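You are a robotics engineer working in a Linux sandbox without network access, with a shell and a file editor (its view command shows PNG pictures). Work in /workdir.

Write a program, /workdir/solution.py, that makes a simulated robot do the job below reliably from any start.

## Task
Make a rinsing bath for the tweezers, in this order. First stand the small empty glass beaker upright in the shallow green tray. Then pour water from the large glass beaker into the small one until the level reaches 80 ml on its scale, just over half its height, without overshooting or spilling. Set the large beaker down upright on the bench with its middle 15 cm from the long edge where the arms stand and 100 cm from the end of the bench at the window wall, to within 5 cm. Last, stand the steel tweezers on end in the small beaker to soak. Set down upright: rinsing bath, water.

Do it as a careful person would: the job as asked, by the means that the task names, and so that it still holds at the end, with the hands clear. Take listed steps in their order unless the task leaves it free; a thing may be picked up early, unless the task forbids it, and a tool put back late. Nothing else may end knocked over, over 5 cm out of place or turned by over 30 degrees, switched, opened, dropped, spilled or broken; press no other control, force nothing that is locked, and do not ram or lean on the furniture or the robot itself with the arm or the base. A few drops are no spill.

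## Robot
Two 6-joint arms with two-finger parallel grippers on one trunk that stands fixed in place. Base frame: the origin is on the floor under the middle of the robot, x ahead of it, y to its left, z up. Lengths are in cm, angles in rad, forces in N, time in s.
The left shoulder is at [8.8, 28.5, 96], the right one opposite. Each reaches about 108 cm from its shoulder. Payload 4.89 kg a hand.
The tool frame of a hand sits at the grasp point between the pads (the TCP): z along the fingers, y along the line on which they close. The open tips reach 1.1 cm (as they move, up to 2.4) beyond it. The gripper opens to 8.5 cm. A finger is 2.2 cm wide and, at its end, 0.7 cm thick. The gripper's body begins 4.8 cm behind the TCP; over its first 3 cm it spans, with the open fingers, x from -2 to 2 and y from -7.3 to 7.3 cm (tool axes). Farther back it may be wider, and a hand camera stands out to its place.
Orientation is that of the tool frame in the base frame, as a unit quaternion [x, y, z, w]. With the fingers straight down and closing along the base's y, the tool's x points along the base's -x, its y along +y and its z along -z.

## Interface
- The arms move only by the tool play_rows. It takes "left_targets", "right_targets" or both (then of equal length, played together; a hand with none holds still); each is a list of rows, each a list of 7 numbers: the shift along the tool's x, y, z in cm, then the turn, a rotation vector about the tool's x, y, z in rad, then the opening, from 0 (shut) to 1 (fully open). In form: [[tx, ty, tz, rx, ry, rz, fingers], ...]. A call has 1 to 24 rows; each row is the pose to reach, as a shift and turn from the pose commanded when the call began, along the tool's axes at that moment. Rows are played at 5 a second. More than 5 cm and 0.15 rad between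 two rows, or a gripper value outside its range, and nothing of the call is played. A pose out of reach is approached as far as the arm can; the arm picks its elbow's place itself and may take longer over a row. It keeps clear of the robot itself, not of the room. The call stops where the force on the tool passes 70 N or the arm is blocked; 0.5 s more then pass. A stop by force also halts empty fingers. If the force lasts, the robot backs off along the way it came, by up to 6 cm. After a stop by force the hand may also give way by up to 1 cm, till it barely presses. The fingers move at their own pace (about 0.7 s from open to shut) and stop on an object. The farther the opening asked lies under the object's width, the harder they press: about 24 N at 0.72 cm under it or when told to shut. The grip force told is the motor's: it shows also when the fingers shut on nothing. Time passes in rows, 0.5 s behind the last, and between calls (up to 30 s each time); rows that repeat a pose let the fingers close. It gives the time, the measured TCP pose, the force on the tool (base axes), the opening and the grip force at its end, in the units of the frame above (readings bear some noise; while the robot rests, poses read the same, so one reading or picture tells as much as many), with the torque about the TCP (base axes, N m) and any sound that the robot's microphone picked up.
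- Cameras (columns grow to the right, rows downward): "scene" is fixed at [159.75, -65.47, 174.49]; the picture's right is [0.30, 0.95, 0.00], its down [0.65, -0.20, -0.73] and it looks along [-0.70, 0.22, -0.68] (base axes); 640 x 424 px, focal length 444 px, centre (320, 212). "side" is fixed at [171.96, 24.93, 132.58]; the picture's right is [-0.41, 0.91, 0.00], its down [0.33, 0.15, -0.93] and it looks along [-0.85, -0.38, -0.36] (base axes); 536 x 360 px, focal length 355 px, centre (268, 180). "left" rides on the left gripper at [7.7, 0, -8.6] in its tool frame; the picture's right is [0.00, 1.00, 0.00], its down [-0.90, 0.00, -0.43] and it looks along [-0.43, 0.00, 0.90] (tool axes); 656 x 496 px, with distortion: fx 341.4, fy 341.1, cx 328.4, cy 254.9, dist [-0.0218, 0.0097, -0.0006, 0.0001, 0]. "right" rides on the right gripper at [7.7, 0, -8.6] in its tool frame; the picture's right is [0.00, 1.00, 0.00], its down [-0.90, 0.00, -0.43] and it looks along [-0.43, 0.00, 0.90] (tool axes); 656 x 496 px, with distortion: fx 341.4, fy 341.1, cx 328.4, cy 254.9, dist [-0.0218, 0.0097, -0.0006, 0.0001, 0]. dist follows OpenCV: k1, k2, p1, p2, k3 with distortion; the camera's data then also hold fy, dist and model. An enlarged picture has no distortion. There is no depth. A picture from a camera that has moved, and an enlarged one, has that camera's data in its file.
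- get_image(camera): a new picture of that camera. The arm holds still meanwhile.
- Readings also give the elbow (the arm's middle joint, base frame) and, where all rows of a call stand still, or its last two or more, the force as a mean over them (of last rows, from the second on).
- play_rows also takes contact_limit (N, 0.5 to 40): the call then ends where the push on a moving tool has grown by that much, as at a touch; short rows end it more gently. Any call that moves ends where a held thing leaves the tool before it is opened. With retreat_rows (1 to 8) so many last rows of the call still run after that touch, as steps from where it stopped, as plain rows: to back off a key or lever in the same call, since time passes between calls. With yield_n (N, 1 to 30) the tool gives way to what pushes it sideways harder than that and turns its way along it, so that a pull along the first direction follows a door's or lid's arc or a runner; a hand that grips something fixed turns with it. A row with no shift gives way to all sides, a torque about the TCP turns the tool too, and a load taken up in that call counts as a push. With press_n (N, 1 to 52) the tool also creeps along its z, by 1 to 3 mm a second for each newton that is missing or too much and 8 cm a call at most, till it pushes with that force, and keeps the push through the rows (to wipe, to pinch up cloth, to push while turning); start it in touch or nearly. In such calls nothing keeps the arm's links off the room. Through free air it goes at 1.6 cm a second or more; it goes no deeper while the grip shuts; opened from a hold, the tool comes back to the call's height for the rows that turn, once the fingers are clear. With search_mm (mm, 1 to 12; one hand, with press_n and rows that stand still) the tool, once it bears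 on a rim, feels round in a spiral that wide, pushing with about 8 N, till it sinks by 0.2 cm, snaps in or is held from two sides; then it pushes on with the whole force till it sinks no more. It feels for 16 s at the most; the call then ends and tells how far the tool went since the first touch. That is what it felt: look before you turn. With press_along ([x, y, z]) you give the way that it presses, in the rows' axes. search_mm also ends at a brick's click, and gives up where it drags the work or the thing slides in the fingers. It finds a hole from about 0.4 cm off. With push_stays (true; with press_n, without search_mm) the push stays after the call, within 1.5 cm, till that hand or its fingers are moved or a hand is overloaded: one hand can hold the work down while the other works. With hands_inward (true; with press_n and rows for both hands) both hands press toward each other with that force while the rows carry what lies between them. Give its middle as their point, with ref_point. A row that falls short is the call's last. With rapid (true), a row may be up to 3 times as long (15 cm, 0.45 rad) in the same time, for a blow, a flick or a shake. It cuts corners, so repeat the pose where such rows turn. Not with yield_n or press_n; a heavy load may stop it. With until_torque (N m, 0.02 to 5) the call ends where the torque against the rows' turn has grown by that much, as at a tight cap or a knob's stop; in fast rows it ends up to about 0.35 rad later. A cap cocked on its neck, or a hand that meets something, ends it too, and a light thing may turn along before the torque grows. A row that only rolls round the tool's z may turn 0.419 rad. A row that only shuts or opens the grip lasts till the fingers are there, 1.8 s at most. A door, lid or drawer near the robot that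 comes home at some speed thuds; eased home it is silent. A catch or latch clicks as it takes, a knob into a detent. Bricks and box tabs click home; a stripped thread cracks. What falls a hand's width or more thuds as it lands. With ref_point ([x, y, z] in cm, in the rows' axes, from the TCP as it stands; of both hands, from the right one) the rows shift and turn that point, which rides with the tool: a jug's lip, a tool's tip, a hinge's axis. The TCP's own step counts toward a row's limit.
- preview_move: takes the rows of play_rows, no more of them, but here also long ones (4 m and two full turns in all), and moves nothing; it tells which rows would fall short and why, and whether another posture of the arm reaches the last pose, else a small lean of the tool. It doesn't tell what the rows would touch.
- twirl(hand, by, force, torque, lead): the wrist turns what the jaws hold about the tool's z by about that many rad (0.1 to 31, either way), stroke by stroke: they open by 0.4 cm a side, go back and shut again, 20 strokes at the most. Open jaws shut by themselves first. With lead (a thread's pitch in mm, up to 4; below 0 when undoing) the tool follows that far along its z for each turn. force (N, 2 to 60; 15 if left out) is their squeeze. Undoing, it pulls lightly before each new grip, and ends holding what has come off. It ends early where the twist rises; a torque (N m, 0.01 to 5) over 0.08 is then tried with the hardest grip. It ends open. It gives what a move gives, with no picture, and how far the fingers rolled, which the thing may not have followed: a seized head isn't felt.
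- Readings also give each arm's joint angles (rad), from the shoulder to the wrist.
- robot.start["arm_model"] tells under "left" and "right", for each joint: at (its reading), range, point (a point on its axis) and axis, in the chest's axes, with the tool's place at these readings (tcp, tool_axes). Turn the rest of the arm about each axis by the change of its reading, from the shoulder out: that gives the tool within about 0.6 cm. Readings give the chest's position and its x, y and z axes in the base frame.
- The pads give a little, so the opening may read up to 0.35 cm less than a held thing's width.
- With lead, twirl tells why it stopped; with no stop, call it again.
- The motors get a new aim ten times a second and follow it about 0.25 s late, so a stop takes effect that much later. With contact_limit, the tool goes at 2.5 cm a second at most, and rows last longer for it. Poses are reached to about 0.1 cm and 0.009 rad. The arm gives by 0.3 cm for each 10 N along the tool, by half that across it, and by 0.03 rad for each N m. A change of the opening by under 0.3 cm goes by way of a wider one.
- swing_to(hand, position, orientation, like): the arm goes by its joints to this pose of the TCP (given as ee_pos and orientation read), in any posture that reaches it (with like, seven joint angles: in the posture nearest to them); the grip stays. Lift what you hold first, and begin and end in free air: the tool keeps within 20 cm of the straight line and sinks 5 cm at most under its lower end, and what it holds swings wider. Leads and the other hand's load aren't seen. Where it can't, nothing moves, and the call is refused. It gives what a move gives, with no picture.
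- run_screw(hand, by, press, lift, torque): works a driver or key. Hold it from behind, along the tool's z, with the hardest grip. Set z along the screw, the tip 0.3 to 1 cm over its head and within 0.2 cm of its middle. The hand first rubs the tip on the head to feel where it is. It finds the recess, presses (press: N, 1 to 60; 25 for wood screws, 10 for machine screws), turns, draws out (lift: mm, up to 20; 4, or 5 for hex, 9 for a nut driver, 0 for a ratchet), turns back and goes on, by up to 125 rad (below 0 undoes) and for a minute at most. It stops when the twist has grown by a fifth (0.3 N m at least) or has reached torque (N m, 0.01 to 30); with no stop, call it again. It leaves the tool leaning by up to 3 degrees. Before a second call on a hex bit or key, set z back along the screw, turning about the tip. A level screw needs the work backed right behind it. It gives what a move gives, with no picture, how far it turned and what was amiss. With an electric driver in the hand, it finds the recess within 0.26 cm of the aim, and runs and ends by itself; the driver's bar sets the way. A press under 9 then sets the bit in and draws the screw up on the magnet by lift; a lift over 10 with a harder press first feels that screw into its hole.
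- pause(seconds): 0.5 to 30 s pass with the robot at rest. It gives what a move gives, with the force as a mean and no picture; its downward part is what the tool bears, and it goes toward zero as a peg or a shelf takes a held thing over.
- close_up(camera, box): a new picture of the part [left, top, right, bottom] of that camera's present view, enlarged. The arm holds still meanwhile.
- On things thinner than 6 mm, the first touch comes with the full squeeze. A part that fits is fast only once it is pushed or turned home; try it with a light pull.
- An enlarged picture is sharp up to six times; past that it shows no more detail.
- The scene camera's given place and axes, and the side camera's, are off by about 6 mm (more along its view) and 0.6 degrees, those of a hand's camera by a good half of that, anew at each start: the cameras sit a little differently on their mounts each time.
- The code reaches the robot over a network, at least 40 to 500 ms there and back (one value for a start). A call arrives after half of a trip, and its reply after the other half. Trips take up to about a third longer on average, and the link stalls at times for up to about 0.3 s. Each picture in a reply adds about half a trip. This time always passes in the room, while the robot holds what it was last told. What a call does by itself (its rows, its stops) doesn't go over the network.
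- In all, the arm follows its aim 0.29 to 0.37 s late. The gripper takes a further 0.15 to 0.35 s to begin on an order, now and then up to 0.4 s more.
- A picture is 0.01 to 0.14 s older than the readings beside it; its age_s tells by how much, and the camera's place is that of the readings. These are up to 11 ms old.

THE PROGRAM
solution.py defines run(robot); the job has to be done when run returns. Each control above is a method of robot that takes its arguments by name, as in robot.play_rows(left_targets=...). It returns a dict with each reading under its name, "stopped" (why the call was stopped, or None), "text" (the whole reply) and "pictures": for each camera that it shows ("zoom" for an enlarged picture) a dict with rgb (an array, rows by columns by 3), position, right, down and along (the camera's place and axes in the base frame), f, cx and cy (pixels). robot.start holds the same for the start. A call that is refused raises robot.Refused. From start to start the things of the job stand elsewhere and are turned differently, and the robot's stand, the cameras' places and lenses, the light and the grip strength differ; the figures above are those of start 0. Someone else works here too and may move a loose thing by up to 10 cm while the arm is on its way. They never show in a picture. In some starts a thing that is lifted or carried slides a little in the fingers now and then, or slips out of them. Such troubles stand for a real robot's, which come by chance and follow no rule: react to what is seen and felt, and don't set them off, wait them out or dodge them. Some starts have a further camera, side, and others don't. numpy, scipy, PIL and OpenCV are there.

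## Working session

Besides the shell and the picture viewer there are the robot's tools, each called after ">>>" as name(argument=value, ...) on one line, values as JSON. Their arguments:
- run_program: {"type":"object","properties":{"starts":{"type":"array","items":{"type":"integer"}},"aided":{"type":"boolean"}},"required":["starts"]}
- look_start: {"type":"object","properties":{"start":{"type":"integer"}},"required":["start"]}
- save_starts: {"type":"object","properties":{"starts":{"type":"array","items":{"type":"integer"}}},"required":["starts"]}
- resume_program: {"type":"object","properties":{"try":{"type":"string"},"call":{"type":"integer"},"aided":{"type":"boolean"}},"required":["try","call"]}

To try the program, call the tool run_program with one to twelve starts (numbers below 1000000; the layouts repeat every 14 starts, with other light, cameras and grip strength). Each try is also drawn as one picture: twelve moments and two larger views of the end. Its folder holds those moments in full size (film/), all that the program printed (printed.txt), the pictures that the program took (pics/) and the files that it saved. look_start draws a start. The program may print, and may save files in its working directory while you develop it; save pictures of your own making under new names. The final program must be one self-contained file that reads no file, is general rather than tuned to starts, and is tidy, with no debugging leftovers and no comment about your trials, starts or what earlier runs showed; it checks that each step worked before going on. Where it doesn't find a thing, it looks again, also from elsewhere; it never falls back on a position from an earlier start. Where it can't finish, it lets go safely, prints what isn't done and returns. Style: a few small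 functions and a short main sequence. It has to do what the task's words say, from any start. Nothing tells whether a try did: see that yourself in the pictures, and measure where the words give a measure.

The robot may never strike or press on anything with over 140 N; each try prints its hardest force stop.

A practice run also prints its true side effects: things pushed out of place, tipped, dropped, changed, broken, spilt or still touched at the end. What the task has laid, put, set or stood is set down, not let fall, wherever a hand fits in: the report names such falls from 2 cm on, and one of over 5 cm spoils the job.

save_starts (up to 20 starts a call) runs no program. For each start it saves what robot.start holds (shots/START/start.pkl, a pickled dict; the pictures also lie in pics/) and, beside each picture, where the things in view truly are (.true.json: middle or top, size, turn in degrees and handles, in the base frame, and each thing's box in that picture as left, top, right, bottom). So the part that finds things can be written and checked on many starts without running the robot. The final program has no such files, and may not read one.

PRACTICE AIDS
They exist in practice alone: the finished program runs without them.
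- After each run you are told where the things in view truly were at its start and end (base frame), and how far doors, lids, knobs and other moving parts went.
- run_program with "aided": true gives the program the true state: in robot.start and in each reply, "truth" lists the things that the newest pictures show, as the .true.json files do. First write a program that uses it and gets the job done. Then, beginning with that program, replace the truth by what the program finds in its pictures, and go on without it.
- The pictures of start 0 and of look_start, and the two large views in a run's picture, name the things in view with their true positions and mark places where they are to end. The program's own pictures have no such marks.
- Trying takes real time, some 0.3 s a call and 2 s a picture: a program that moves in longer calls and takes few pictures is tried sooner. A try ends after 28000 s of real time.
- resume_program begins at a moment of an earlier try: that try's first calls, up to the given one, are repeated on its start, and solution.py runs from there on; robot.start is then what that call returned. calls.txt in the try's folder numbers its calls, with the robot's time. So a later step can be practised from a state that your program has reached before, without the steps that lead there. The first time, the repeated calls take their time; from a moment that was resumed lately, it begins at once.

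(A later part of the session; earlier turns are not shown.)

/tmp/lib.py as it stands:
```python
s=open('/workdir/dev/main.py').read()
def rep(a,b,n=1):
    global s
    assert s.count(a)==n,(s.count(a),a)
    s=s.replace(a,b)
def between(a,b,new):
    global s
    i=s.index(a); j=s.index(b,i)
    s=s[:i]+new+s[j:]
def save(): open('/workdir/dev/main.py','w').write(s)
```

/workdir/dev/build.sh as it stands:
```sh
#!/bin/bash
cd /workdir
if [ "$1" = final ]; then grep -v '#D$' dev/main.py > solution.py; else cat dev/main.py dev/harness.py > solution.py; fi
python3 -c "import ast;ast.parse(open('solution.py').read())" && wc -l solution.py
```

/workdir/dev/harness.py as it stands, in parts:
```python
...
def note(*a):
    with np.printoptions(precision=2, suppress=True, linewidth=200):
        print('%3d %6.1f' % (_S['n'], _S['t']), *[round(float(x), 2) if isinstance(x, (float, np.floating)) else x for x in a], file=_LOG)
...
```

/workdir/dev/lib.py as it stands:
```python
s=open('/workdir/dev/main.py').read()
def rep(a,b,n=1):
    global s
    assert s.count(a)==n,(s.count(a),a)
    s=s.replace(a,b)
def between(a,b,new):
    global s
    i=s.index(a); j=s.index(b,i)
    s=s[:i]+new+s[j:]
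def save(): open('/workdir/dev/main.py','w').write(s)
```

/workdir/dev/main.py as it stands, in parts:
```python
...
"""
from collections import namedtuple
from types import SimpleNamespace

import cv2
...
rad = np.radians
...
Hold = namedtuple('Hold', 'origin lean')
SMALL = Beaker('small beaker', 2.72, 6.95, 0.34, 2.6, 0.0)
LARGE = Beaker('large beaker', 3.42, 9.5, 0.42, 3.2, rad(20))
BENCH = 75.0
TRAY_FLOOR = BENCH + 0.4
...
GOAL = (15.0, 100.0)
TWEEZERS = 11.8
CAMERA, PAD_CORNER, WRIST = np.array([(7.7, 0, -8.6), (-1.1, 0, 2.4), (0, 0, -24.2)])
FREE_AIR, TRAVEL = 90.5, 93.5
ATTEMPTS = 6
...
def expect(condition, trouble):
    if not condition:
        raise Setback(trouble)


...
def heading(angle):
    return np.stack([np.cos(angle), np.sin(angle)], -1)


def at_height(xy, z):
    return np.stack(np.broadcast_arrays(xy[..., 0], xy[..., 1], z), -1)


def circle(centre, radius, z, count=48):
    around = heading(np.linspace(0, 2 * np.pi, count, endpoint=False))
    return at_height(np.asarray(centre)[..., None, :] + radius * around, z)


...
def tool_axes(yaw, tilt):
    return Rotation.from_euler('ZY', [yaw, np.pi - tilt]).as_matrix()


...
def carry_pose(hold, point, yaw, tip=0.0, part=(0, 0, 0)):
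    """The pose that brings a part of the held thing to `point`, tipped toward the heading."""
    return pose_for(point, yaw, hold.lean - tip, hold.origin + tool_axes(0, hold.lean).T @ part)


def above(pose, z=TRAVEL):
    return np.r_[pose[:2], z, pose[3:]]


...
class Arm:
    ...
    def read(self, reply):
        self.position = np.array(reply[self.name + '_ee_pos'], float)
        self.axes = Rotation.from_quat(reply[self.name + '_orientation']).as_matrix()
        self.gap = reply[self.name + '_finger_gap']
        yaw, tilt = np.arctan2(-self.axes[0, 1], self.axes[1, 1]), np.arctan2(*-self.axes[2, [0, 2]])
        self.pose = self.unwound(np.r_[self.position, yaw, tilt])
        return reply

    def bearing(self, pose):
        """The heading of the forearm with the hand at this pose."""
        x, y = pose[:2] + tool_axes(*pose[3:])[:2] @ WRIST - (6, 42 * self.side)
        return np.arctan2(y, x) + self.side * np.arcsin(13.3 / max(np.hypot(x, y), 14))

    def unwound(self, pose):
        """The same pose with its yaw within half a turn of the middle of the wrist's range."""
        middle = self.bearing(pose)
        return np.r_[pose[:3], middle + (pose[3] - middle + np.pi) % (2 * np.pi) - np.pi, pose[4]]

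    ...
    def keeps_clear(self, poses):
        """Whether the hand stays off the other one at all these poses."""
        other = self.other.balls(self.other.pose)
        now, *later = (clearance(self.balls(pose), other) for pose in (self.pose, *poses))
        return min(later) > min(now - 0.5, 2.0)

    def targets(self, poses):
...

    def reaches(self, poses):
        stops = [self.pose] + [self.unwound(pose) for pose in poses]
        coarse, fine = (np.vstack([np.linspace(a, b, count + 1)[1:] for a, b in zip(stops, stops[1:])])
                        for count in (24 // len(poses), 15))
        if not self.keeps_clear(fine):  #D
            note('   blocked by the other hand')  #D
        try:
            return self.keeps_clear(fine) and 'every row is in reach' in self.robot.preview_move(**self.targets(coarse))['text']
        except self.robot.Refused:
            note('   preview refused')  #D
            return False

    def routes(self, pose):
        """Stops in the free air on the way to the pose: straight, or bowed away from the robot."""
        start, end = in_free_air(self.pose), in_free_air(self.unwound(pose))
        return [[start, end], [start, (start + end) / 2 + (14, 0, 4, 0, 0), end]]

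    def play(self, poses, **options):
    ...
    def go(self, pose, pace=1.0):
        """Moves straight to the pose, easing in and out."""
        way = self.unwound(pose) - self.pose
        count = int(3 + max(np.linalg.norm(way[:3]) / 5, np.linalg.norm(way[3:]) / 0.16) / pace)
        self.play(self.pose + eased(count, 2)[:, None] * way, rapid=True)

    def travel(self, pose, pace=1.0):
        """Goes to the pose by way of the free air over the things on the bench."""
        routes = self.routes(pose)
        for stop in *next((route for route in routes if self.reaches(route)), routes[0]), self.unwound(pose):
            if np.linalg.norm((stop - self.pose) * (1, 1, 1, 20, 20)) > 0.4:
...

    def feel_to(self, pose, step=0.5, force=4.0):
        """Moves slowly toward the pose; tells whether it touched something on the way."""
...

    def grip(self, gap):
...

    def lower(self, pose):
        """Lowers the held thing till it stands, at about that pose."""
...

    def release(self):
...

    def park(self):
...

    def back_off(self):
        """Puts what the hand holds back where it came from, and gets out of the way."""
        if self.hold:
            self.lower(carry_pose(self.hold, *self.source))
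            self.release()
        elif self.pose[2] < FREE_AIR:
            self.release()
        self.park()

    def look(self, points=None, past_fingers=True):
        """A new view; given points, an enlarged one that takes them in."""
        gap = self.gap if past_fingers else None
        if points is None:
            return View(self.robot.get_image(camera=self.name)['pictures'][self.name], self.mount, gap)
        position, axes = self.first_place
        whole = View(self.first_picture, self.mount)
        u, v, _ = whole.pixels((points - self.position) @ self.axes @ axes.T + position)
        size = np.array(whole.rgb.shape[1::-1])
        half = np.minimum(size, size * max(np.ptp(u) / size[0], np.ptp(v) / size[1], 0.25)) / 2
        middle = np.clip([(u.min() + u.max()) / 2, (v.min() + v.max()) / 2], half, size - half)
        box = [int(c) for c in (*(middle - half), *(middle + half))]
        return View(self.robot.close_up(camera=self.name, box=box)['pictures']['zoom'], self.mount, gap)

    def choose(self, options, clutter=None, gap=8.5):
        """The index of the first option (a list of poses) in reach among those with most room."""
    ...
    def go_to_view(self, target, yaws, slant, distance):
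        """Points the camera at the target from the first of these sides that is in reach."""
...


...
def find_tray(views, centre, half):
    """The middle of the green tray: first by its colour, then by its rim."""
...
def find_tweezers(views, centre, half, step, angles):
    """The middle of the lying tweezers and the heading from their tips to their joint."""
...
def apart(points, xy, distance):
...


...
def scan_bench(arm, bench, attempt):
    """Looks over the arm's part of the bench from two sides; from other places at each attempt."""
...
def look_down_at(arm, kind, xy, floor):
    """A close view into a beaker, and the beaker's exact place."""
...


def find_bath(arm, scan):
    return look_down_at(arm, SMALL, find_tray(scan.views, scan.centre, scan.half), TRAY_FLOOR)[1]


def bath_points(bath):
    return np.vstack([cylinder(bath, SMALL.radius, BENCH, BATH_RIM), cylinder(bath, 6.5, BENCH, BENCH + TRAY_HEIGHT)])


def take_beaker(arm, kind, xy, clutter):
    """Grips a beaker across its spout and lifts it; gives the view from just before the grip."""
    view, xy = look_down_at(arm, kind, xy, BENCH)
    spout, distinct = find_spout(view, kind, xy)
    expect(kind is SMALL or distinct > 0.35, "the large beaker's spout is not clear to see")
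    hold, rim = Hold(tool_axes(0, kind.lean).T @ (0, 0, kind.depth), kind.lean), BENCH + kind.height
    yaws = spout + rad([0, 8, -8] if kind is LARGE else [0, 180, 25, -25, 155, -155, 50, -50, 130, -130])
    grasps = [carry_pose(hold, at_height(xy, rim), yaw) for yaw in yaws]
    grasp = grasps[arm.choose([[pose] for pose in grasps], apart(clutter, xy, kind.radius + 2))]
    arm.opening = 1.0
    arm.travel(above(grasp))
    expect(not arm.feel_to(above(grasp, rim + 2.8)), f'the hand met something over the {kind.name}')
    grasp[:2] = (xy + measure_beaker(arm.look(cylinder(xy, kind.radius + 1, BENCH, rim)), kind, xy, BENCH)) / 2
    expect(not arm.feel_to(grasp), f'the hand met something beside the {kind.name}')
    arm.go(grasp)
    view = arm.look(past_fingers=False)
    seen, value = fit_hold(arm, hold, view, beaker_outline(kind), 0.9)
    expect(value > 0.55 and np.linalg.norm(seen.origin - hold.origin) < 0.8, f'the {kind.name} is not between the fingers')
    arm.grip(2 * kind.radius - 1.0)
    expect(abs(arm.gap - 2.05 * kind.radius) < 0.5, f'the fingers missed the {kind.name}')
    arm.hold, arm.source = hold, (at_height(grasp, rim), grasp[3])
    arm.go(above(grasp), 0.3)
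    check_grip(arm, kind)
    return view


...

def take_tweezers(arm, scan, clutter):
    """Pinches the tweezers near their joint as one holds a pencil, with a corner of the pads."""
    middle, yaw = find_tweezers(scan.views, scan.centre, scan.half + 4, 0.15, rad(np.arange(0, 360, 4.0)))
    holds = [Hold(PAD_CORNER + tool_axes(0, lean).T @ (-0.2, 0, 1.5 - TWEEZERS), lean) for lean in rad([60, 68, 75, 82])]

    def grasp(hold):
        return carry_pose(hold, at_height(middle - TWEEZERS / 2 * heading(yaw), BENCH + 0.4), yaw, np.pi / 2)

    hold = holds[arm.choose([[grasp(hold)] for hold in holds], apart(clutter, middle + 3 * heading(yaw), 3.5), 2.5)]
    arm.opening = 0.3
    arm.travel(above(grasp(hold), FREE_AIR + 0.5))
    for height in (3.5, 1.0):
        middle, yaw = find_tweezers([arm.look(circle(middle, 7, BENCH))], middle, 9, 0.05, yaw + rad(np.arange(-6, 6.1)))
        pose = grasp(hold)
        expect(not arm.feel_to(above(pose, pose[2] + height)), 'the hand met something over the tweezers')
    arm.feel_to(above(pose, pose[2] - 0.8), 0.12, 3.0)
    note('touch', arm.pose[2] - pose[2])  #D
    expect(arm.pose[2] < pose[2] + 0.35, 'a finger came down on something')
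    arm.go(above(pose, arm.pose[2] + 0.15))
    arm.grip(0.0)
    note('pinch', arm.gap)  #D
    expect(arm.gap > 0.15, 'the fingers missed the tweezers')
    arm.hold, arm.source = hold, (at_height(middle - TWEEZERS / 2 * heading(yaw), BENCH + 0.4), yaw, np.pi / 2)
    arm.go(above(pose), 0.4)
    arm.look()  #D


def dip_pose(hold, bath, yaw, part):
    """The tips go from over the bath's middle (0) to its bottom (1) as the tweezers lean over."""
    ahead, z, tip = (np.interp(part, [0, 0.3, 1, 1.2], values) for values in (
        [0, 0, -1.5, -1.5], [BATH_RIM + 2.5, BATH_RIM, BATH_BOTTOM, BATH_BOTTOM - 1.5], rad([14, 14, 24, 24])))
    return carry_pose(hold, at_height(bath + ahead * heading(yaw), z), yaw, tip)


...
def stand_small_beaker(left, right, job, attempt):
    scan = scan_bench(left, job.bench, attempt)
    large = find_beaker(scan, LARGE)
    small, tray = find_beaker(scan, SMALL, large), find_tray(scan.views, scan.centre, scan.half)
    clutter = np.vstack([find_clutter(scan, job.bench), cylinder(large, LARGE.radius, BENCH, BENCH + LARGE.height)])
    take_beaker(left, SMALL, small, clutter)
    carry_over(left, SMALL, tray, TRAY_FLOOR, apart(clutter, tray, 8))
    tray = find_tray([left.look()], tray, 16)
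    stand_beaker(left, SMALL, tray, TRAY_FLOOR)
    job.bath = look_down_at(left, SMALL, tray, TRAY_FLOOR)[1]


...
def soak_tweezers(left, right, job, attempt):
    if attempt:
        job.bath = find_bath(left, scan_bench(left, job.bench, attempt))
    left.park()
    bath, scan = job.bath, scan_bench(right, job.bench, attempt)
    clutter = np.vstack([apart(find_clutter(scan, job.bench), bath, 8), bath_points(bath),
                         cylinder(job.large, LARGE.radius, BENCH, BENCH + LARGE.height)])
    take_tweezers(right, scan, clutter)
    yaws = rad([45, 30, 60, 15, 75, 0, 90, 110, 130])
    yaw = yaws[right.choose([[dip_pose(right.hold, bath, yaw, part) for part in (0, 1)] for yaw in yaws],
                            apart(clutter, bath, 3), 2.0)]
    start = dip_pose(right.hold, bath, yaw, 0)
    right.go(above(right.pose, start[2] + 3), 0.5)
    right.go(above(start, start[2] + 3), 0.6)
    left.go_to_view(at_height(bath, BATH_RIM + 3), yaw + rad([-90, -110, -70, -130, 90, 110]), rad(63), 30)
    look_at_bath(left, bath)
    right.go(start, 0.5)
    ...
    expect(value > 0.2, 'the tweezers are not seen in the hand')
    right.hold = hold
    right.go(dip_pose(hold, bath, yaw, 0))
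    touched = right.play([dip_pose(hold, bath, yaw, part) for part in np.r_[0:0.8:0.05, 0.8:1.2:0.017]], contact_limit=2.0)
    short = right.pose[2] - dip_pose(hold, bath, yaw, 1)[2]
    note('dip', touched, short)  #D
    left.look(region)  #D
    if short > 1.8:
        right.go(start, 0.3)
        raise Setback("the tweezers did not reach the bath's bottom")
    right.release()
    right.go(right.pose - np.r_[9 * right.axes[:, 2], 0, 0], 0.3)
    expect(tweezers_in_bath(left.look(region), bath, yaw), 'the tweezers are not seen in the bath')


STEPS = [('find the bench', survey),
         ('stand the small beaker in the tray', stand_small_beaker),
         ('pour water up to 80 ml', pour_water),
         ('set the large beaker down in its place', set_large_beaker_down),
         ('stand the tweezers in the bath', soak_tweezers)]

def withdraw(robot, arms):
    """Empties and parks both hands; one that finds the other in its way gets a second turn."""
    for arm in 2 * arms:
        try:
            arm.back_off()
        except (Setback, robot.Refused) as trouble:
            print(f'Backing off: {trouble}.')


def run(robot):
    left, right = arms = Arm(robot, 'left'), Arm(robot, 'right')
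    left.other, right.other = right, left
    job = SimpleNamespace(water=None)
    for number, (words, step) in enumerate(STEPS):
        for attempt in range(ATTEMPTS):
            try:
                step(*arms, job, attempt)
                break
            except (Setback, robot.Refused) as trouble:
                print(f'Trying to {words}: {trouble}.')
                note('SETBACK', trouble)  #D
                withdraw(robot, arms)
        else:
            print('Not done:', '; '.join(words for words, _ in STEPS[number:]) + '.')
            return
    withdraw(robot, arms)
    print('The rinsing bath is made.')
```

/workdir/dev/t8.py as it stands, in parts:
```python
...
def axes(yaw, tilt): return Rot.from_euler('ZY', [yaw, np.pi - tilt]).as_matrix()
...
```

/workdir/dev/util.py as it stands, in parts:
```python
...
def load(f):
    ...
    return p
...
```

```bash
cd /workdir && cat > /tmp/ed.py <<'E'
exec(open('/workdir/dev/lib.py').read())
between("    def reaches(self, poses):","    def routes(",'''    def reaches(self, poses):
        """Whether the hand can go through these poses, with a little to spare round the last."""
        stops = [self.pose] + [self.unwound(pose) for pose in poses]
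        coarse, fine = (np.vstack([np.linspace(a, b, count + 1)[1:] for a, b in zip(stops, stops[1:])])
                        for count in (22 // len(poses), 15))
        spare = np.r_[1.5 * heading(self.bearing(stops[-1])), 0, 0, 0] + (0, 0, 0, rad(3), 0)
        if not self.keeps_clear(fine):
            note('   blocked by the other hand')  #D
            return False
        try:
            reply = self.robot.preview_move(**self.targets([*coarse, stops[-1] + spare, stops[-1] - spare]))
        except self.robot.Refused:
            note('   preview refused')  #D
            return False
        return 'every row is in reach' in reply['text']

''')
between("    def back_off(self):","    def look(",'''    def back_off(self):
        """Puts what the hand holds back where it came from, and gets out of the way."""
        if self.hold:
            place = carry_pose(self.hold, *self.source)
            with suppress(Setback):
                self.lower(place)
            expect(not self.hold or np.linalg.norm(self.position - place[:3]) < 4, 'the load cannot be put back')
        if self.pose[2] < FREE_AIR:
            self.release()
        self.park()

''')
rep("from collections import namedtuple\n","from collections import namedtuple\nfrom contextlib import suppress\n")
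between("def find_bath(","def bath_points",'''def find_bath(arm, xy):
    """Finds the tray with the small beaker in it anew, near where it was."""
    arm.go_to_view(at_height(xy, BENCH), rad([-30, 0, -60]), rad(15), 42)
    return look_down_at(arm, SMALL, find_tray([arm.look()], xy, 16), TRAY_FLOOR)[1]


''')
rep("rad([0, 8, -8] if kind is LARGE","rad([0, 6, -6, 12, -12] if kind is LARGE")
rep('''    scan = scan_bench(left, job.bench, attempt)
    job.bath = bath = find_bath(left, scan) if attempt else job.bath
''','''    job.bath = bath = find_bath(left, job.bath) if attempt else job.bath
    scan = scan_bench(left, job.bench, attempt)
''')
rep("find_bath(left, scan_bench(left, job.bench, attempt))","find_bath(left, job.bath)")
between("def take_tweezers(","def dip_pose(",'''def take_tweezers(arm, scan, clutter):
    """Pinches the tweezers near their joint as one holds a pencil, with a corner of the pads."""
    middle, angle = find_tweezers(scan.views, scan.centre, scan.half + 4, 0.15, rad(np.arange(0, 360, 4.0)))
    grips = [(Hold(PAD_CORNER + tool_axes(0, lean).T @ (-0.2, 0, -PINCH), lean), angle + turn)
             for turn in rad([0, 9, -9, 16, -16]) for lean in rad([60, 68, 75, 82])]

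    def source(yaw):
        return at_height(middle + (PINCH - TWEEZERS / 2) * heading(angle), BENCH + 0.4), yaw, np.pi / 2, (0, 0, PINCH)

    hold, yaw = grips[arm.choose([[carry_pose(hold, *source(yaw))] for hold, yaw in grips],
                                 apart(clutter, middle + 3 * heading(angle), 3.5), 2.5)]
    arm.opening = 0.3
    arm.travel(above(carry_pose(hold, *source(yaw)), FREE_AIR + 0.5))
    for height in (3.5, 1.0):
        middle, angle = find_tweezers([arm.look(circle(middle, 7, BENCH))], middle, 9, 0.05, angle + rad(np.arange(-6, 6.1)))
        pose = carry_pose(hold, *source(yaw))
        expect(not arm.feel_to(above(pose, pose[2] + height)), 'the hand met something over the tweezers')
    arm.feel_to(above(pose, pose[2] - 0.8), 0.12, 3.0)
    note('touch', arm.pose[2] - pose[2], 'turn', np.degrees(yaw - angle))  #D
    expect(arm.pose[2] < pose[2] + 0.35, 'a finger came down on something')
    arm.go(above(pose, arm.pose[2] + 0.15))
    arm.grip(0.0)
    note('pinch', arm.gap)  #D
    expect(arm.gap > 0.15, 'the fingers missed the tweezers')
    arm.hold, arm.source = hold, source(yaw)
    arm.go(above(pose), 0.4)
    arm.look()  #D


''')
rep("TWEEZERS = 11.8\n","TWEEZERS, PINCH = 11.8, 10.3\n")
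rep("yaws = rad([45, 30, 60, 15, 75, 0, 90, 110, 130])","yaws = np.roll(rad([45, 30, 60, 15, 0, -15, 75, 90, -30, 110, 130]), -attempt)")
rep('''    right.go(right.pose - np.r_[9 * right.axes[:, 2], 0, 0], 0.3)
''','''    right.go(start, 0.3)
''')
between("def run(robot):","    withdraw(robot, arms)\n    print('The rinsing",'''def carry_out(robot, arms, job, words, step):
    """Tries a step, backing off after each setback; tells whether it got done."""
    for attempt in range(ATTEMPTS):
        try:
            step(*arms, job, attempt)
            return True
        except (Setback, robot.Refused) as trouble:
            print(f'Trying to {words}: {trouble}.')
            note('SETBACK', trouble)  #D
        withdraw(robot, arms)
        if any(arm.hold for arm in arms):
            break
    return False


def run(robot):
    left, right = arms = Arm(robot, 'left'), Arm(robot, 'right')
    left.other, right.other = right, left
    job = SimpleNamespace(water=None)
    for number, (words, step) in enumerate(STEPS):
        if not carry_out(robot, arms, job, words, step):
            print('Not done:', '; '.join(words for words, _ in STEPS[number:]) + '.')
            return
''')
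save()
E
python3 /tmp/ed.py && dev/build.sh; python3 - <<'E'
import json,glob
for s in range(14):
    for f in glob.glob(f'/workdir/shots/{s}/pics/*scene*.true.json')+glob.glob(f'/workdir/shots/{s}/*scene*.true.json'):
        T=json.load(open(f)); T=T if isinstance(T,list) else T.get('things',T)
        print(s,[(t['name'][:5],t.get('centre',t.get('middle'))[:2],t.get('yaw')) for t in T if t['name'] in('steel tweezers','water beaker','small rinsing beaker')])
E
```

```text
986 solution.py
0 [('small', [72.1, 36.2], -121.0), ('water', [87.8, 20.9], -86.0), ('steel', [65.0, -39.6], 77.0)]
1 [('small', [54.2, 14.4], -70.0), ('water', [39.0, 6.1], 114.0), ('steel', [52.1, -43.3], 96.0)]
2 [('small', [37.8, 19.7], 115.0), ('water', [47.2, 7.6], 166.0)]
3 [('small', [47.4, 20.8], -84.0), ('water', [58.4, 16.9], -162.0), ('steel', [46.2, -53.4], 25.0)]
4 [('small', [50.0, 15.2], 177.0), ('water', [42.1, 6.1], 7.0), ('steel', [46.6, -51.6], 27.0)]
5 [('small', [42.1, 18.4], -105.0), ('water', [52.7, 12.1], 2.0), ('steel', [45.5, -61.4], -77.0)]
6 [('small', [35.8, 21.2], -97.0), ('water', [46.1, 13.2], 90.0), ('steel', [38.3, -51.9], 29.0)]
7 [('small', [35.0, 21.5], 55.0), ('water', [53.4, 13.9], 70.0)]
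8 [('small', [39.7, 25.3], 29.0), ('water', [54.8, 17.8], 74.0), ('steel', [39.7, -43.6], -61.0)]
9 [('small', [49.1, 18.7], 147.0), ('water', [44.4, 9.0], 179.0), ('steel', [34.6, -25.6], -83.0)]
10 [('small', [43.1, 23.5], 45.0), ('water', [46.9, 10.8], -148.0), ('steel', [61.9, -35.3], 101.0)]
11 [('small', [32.1, 19.6], -1.0), ('water', [36.0, 10.3], 131.0), ('steel', [41.3, -54.9], -72.0)]
12 [('small', [53.2, 23.6], 5.0), ('water', [62.5, 13.4], -51.0), ('steel', [49.4, -41.6], 27.0)]
13 [('small', [43.1, 19.9], -11.0), ('water', [43.0, 8.9], 82.0), ('steel', [43.8, -38.7], 162.0)]
```

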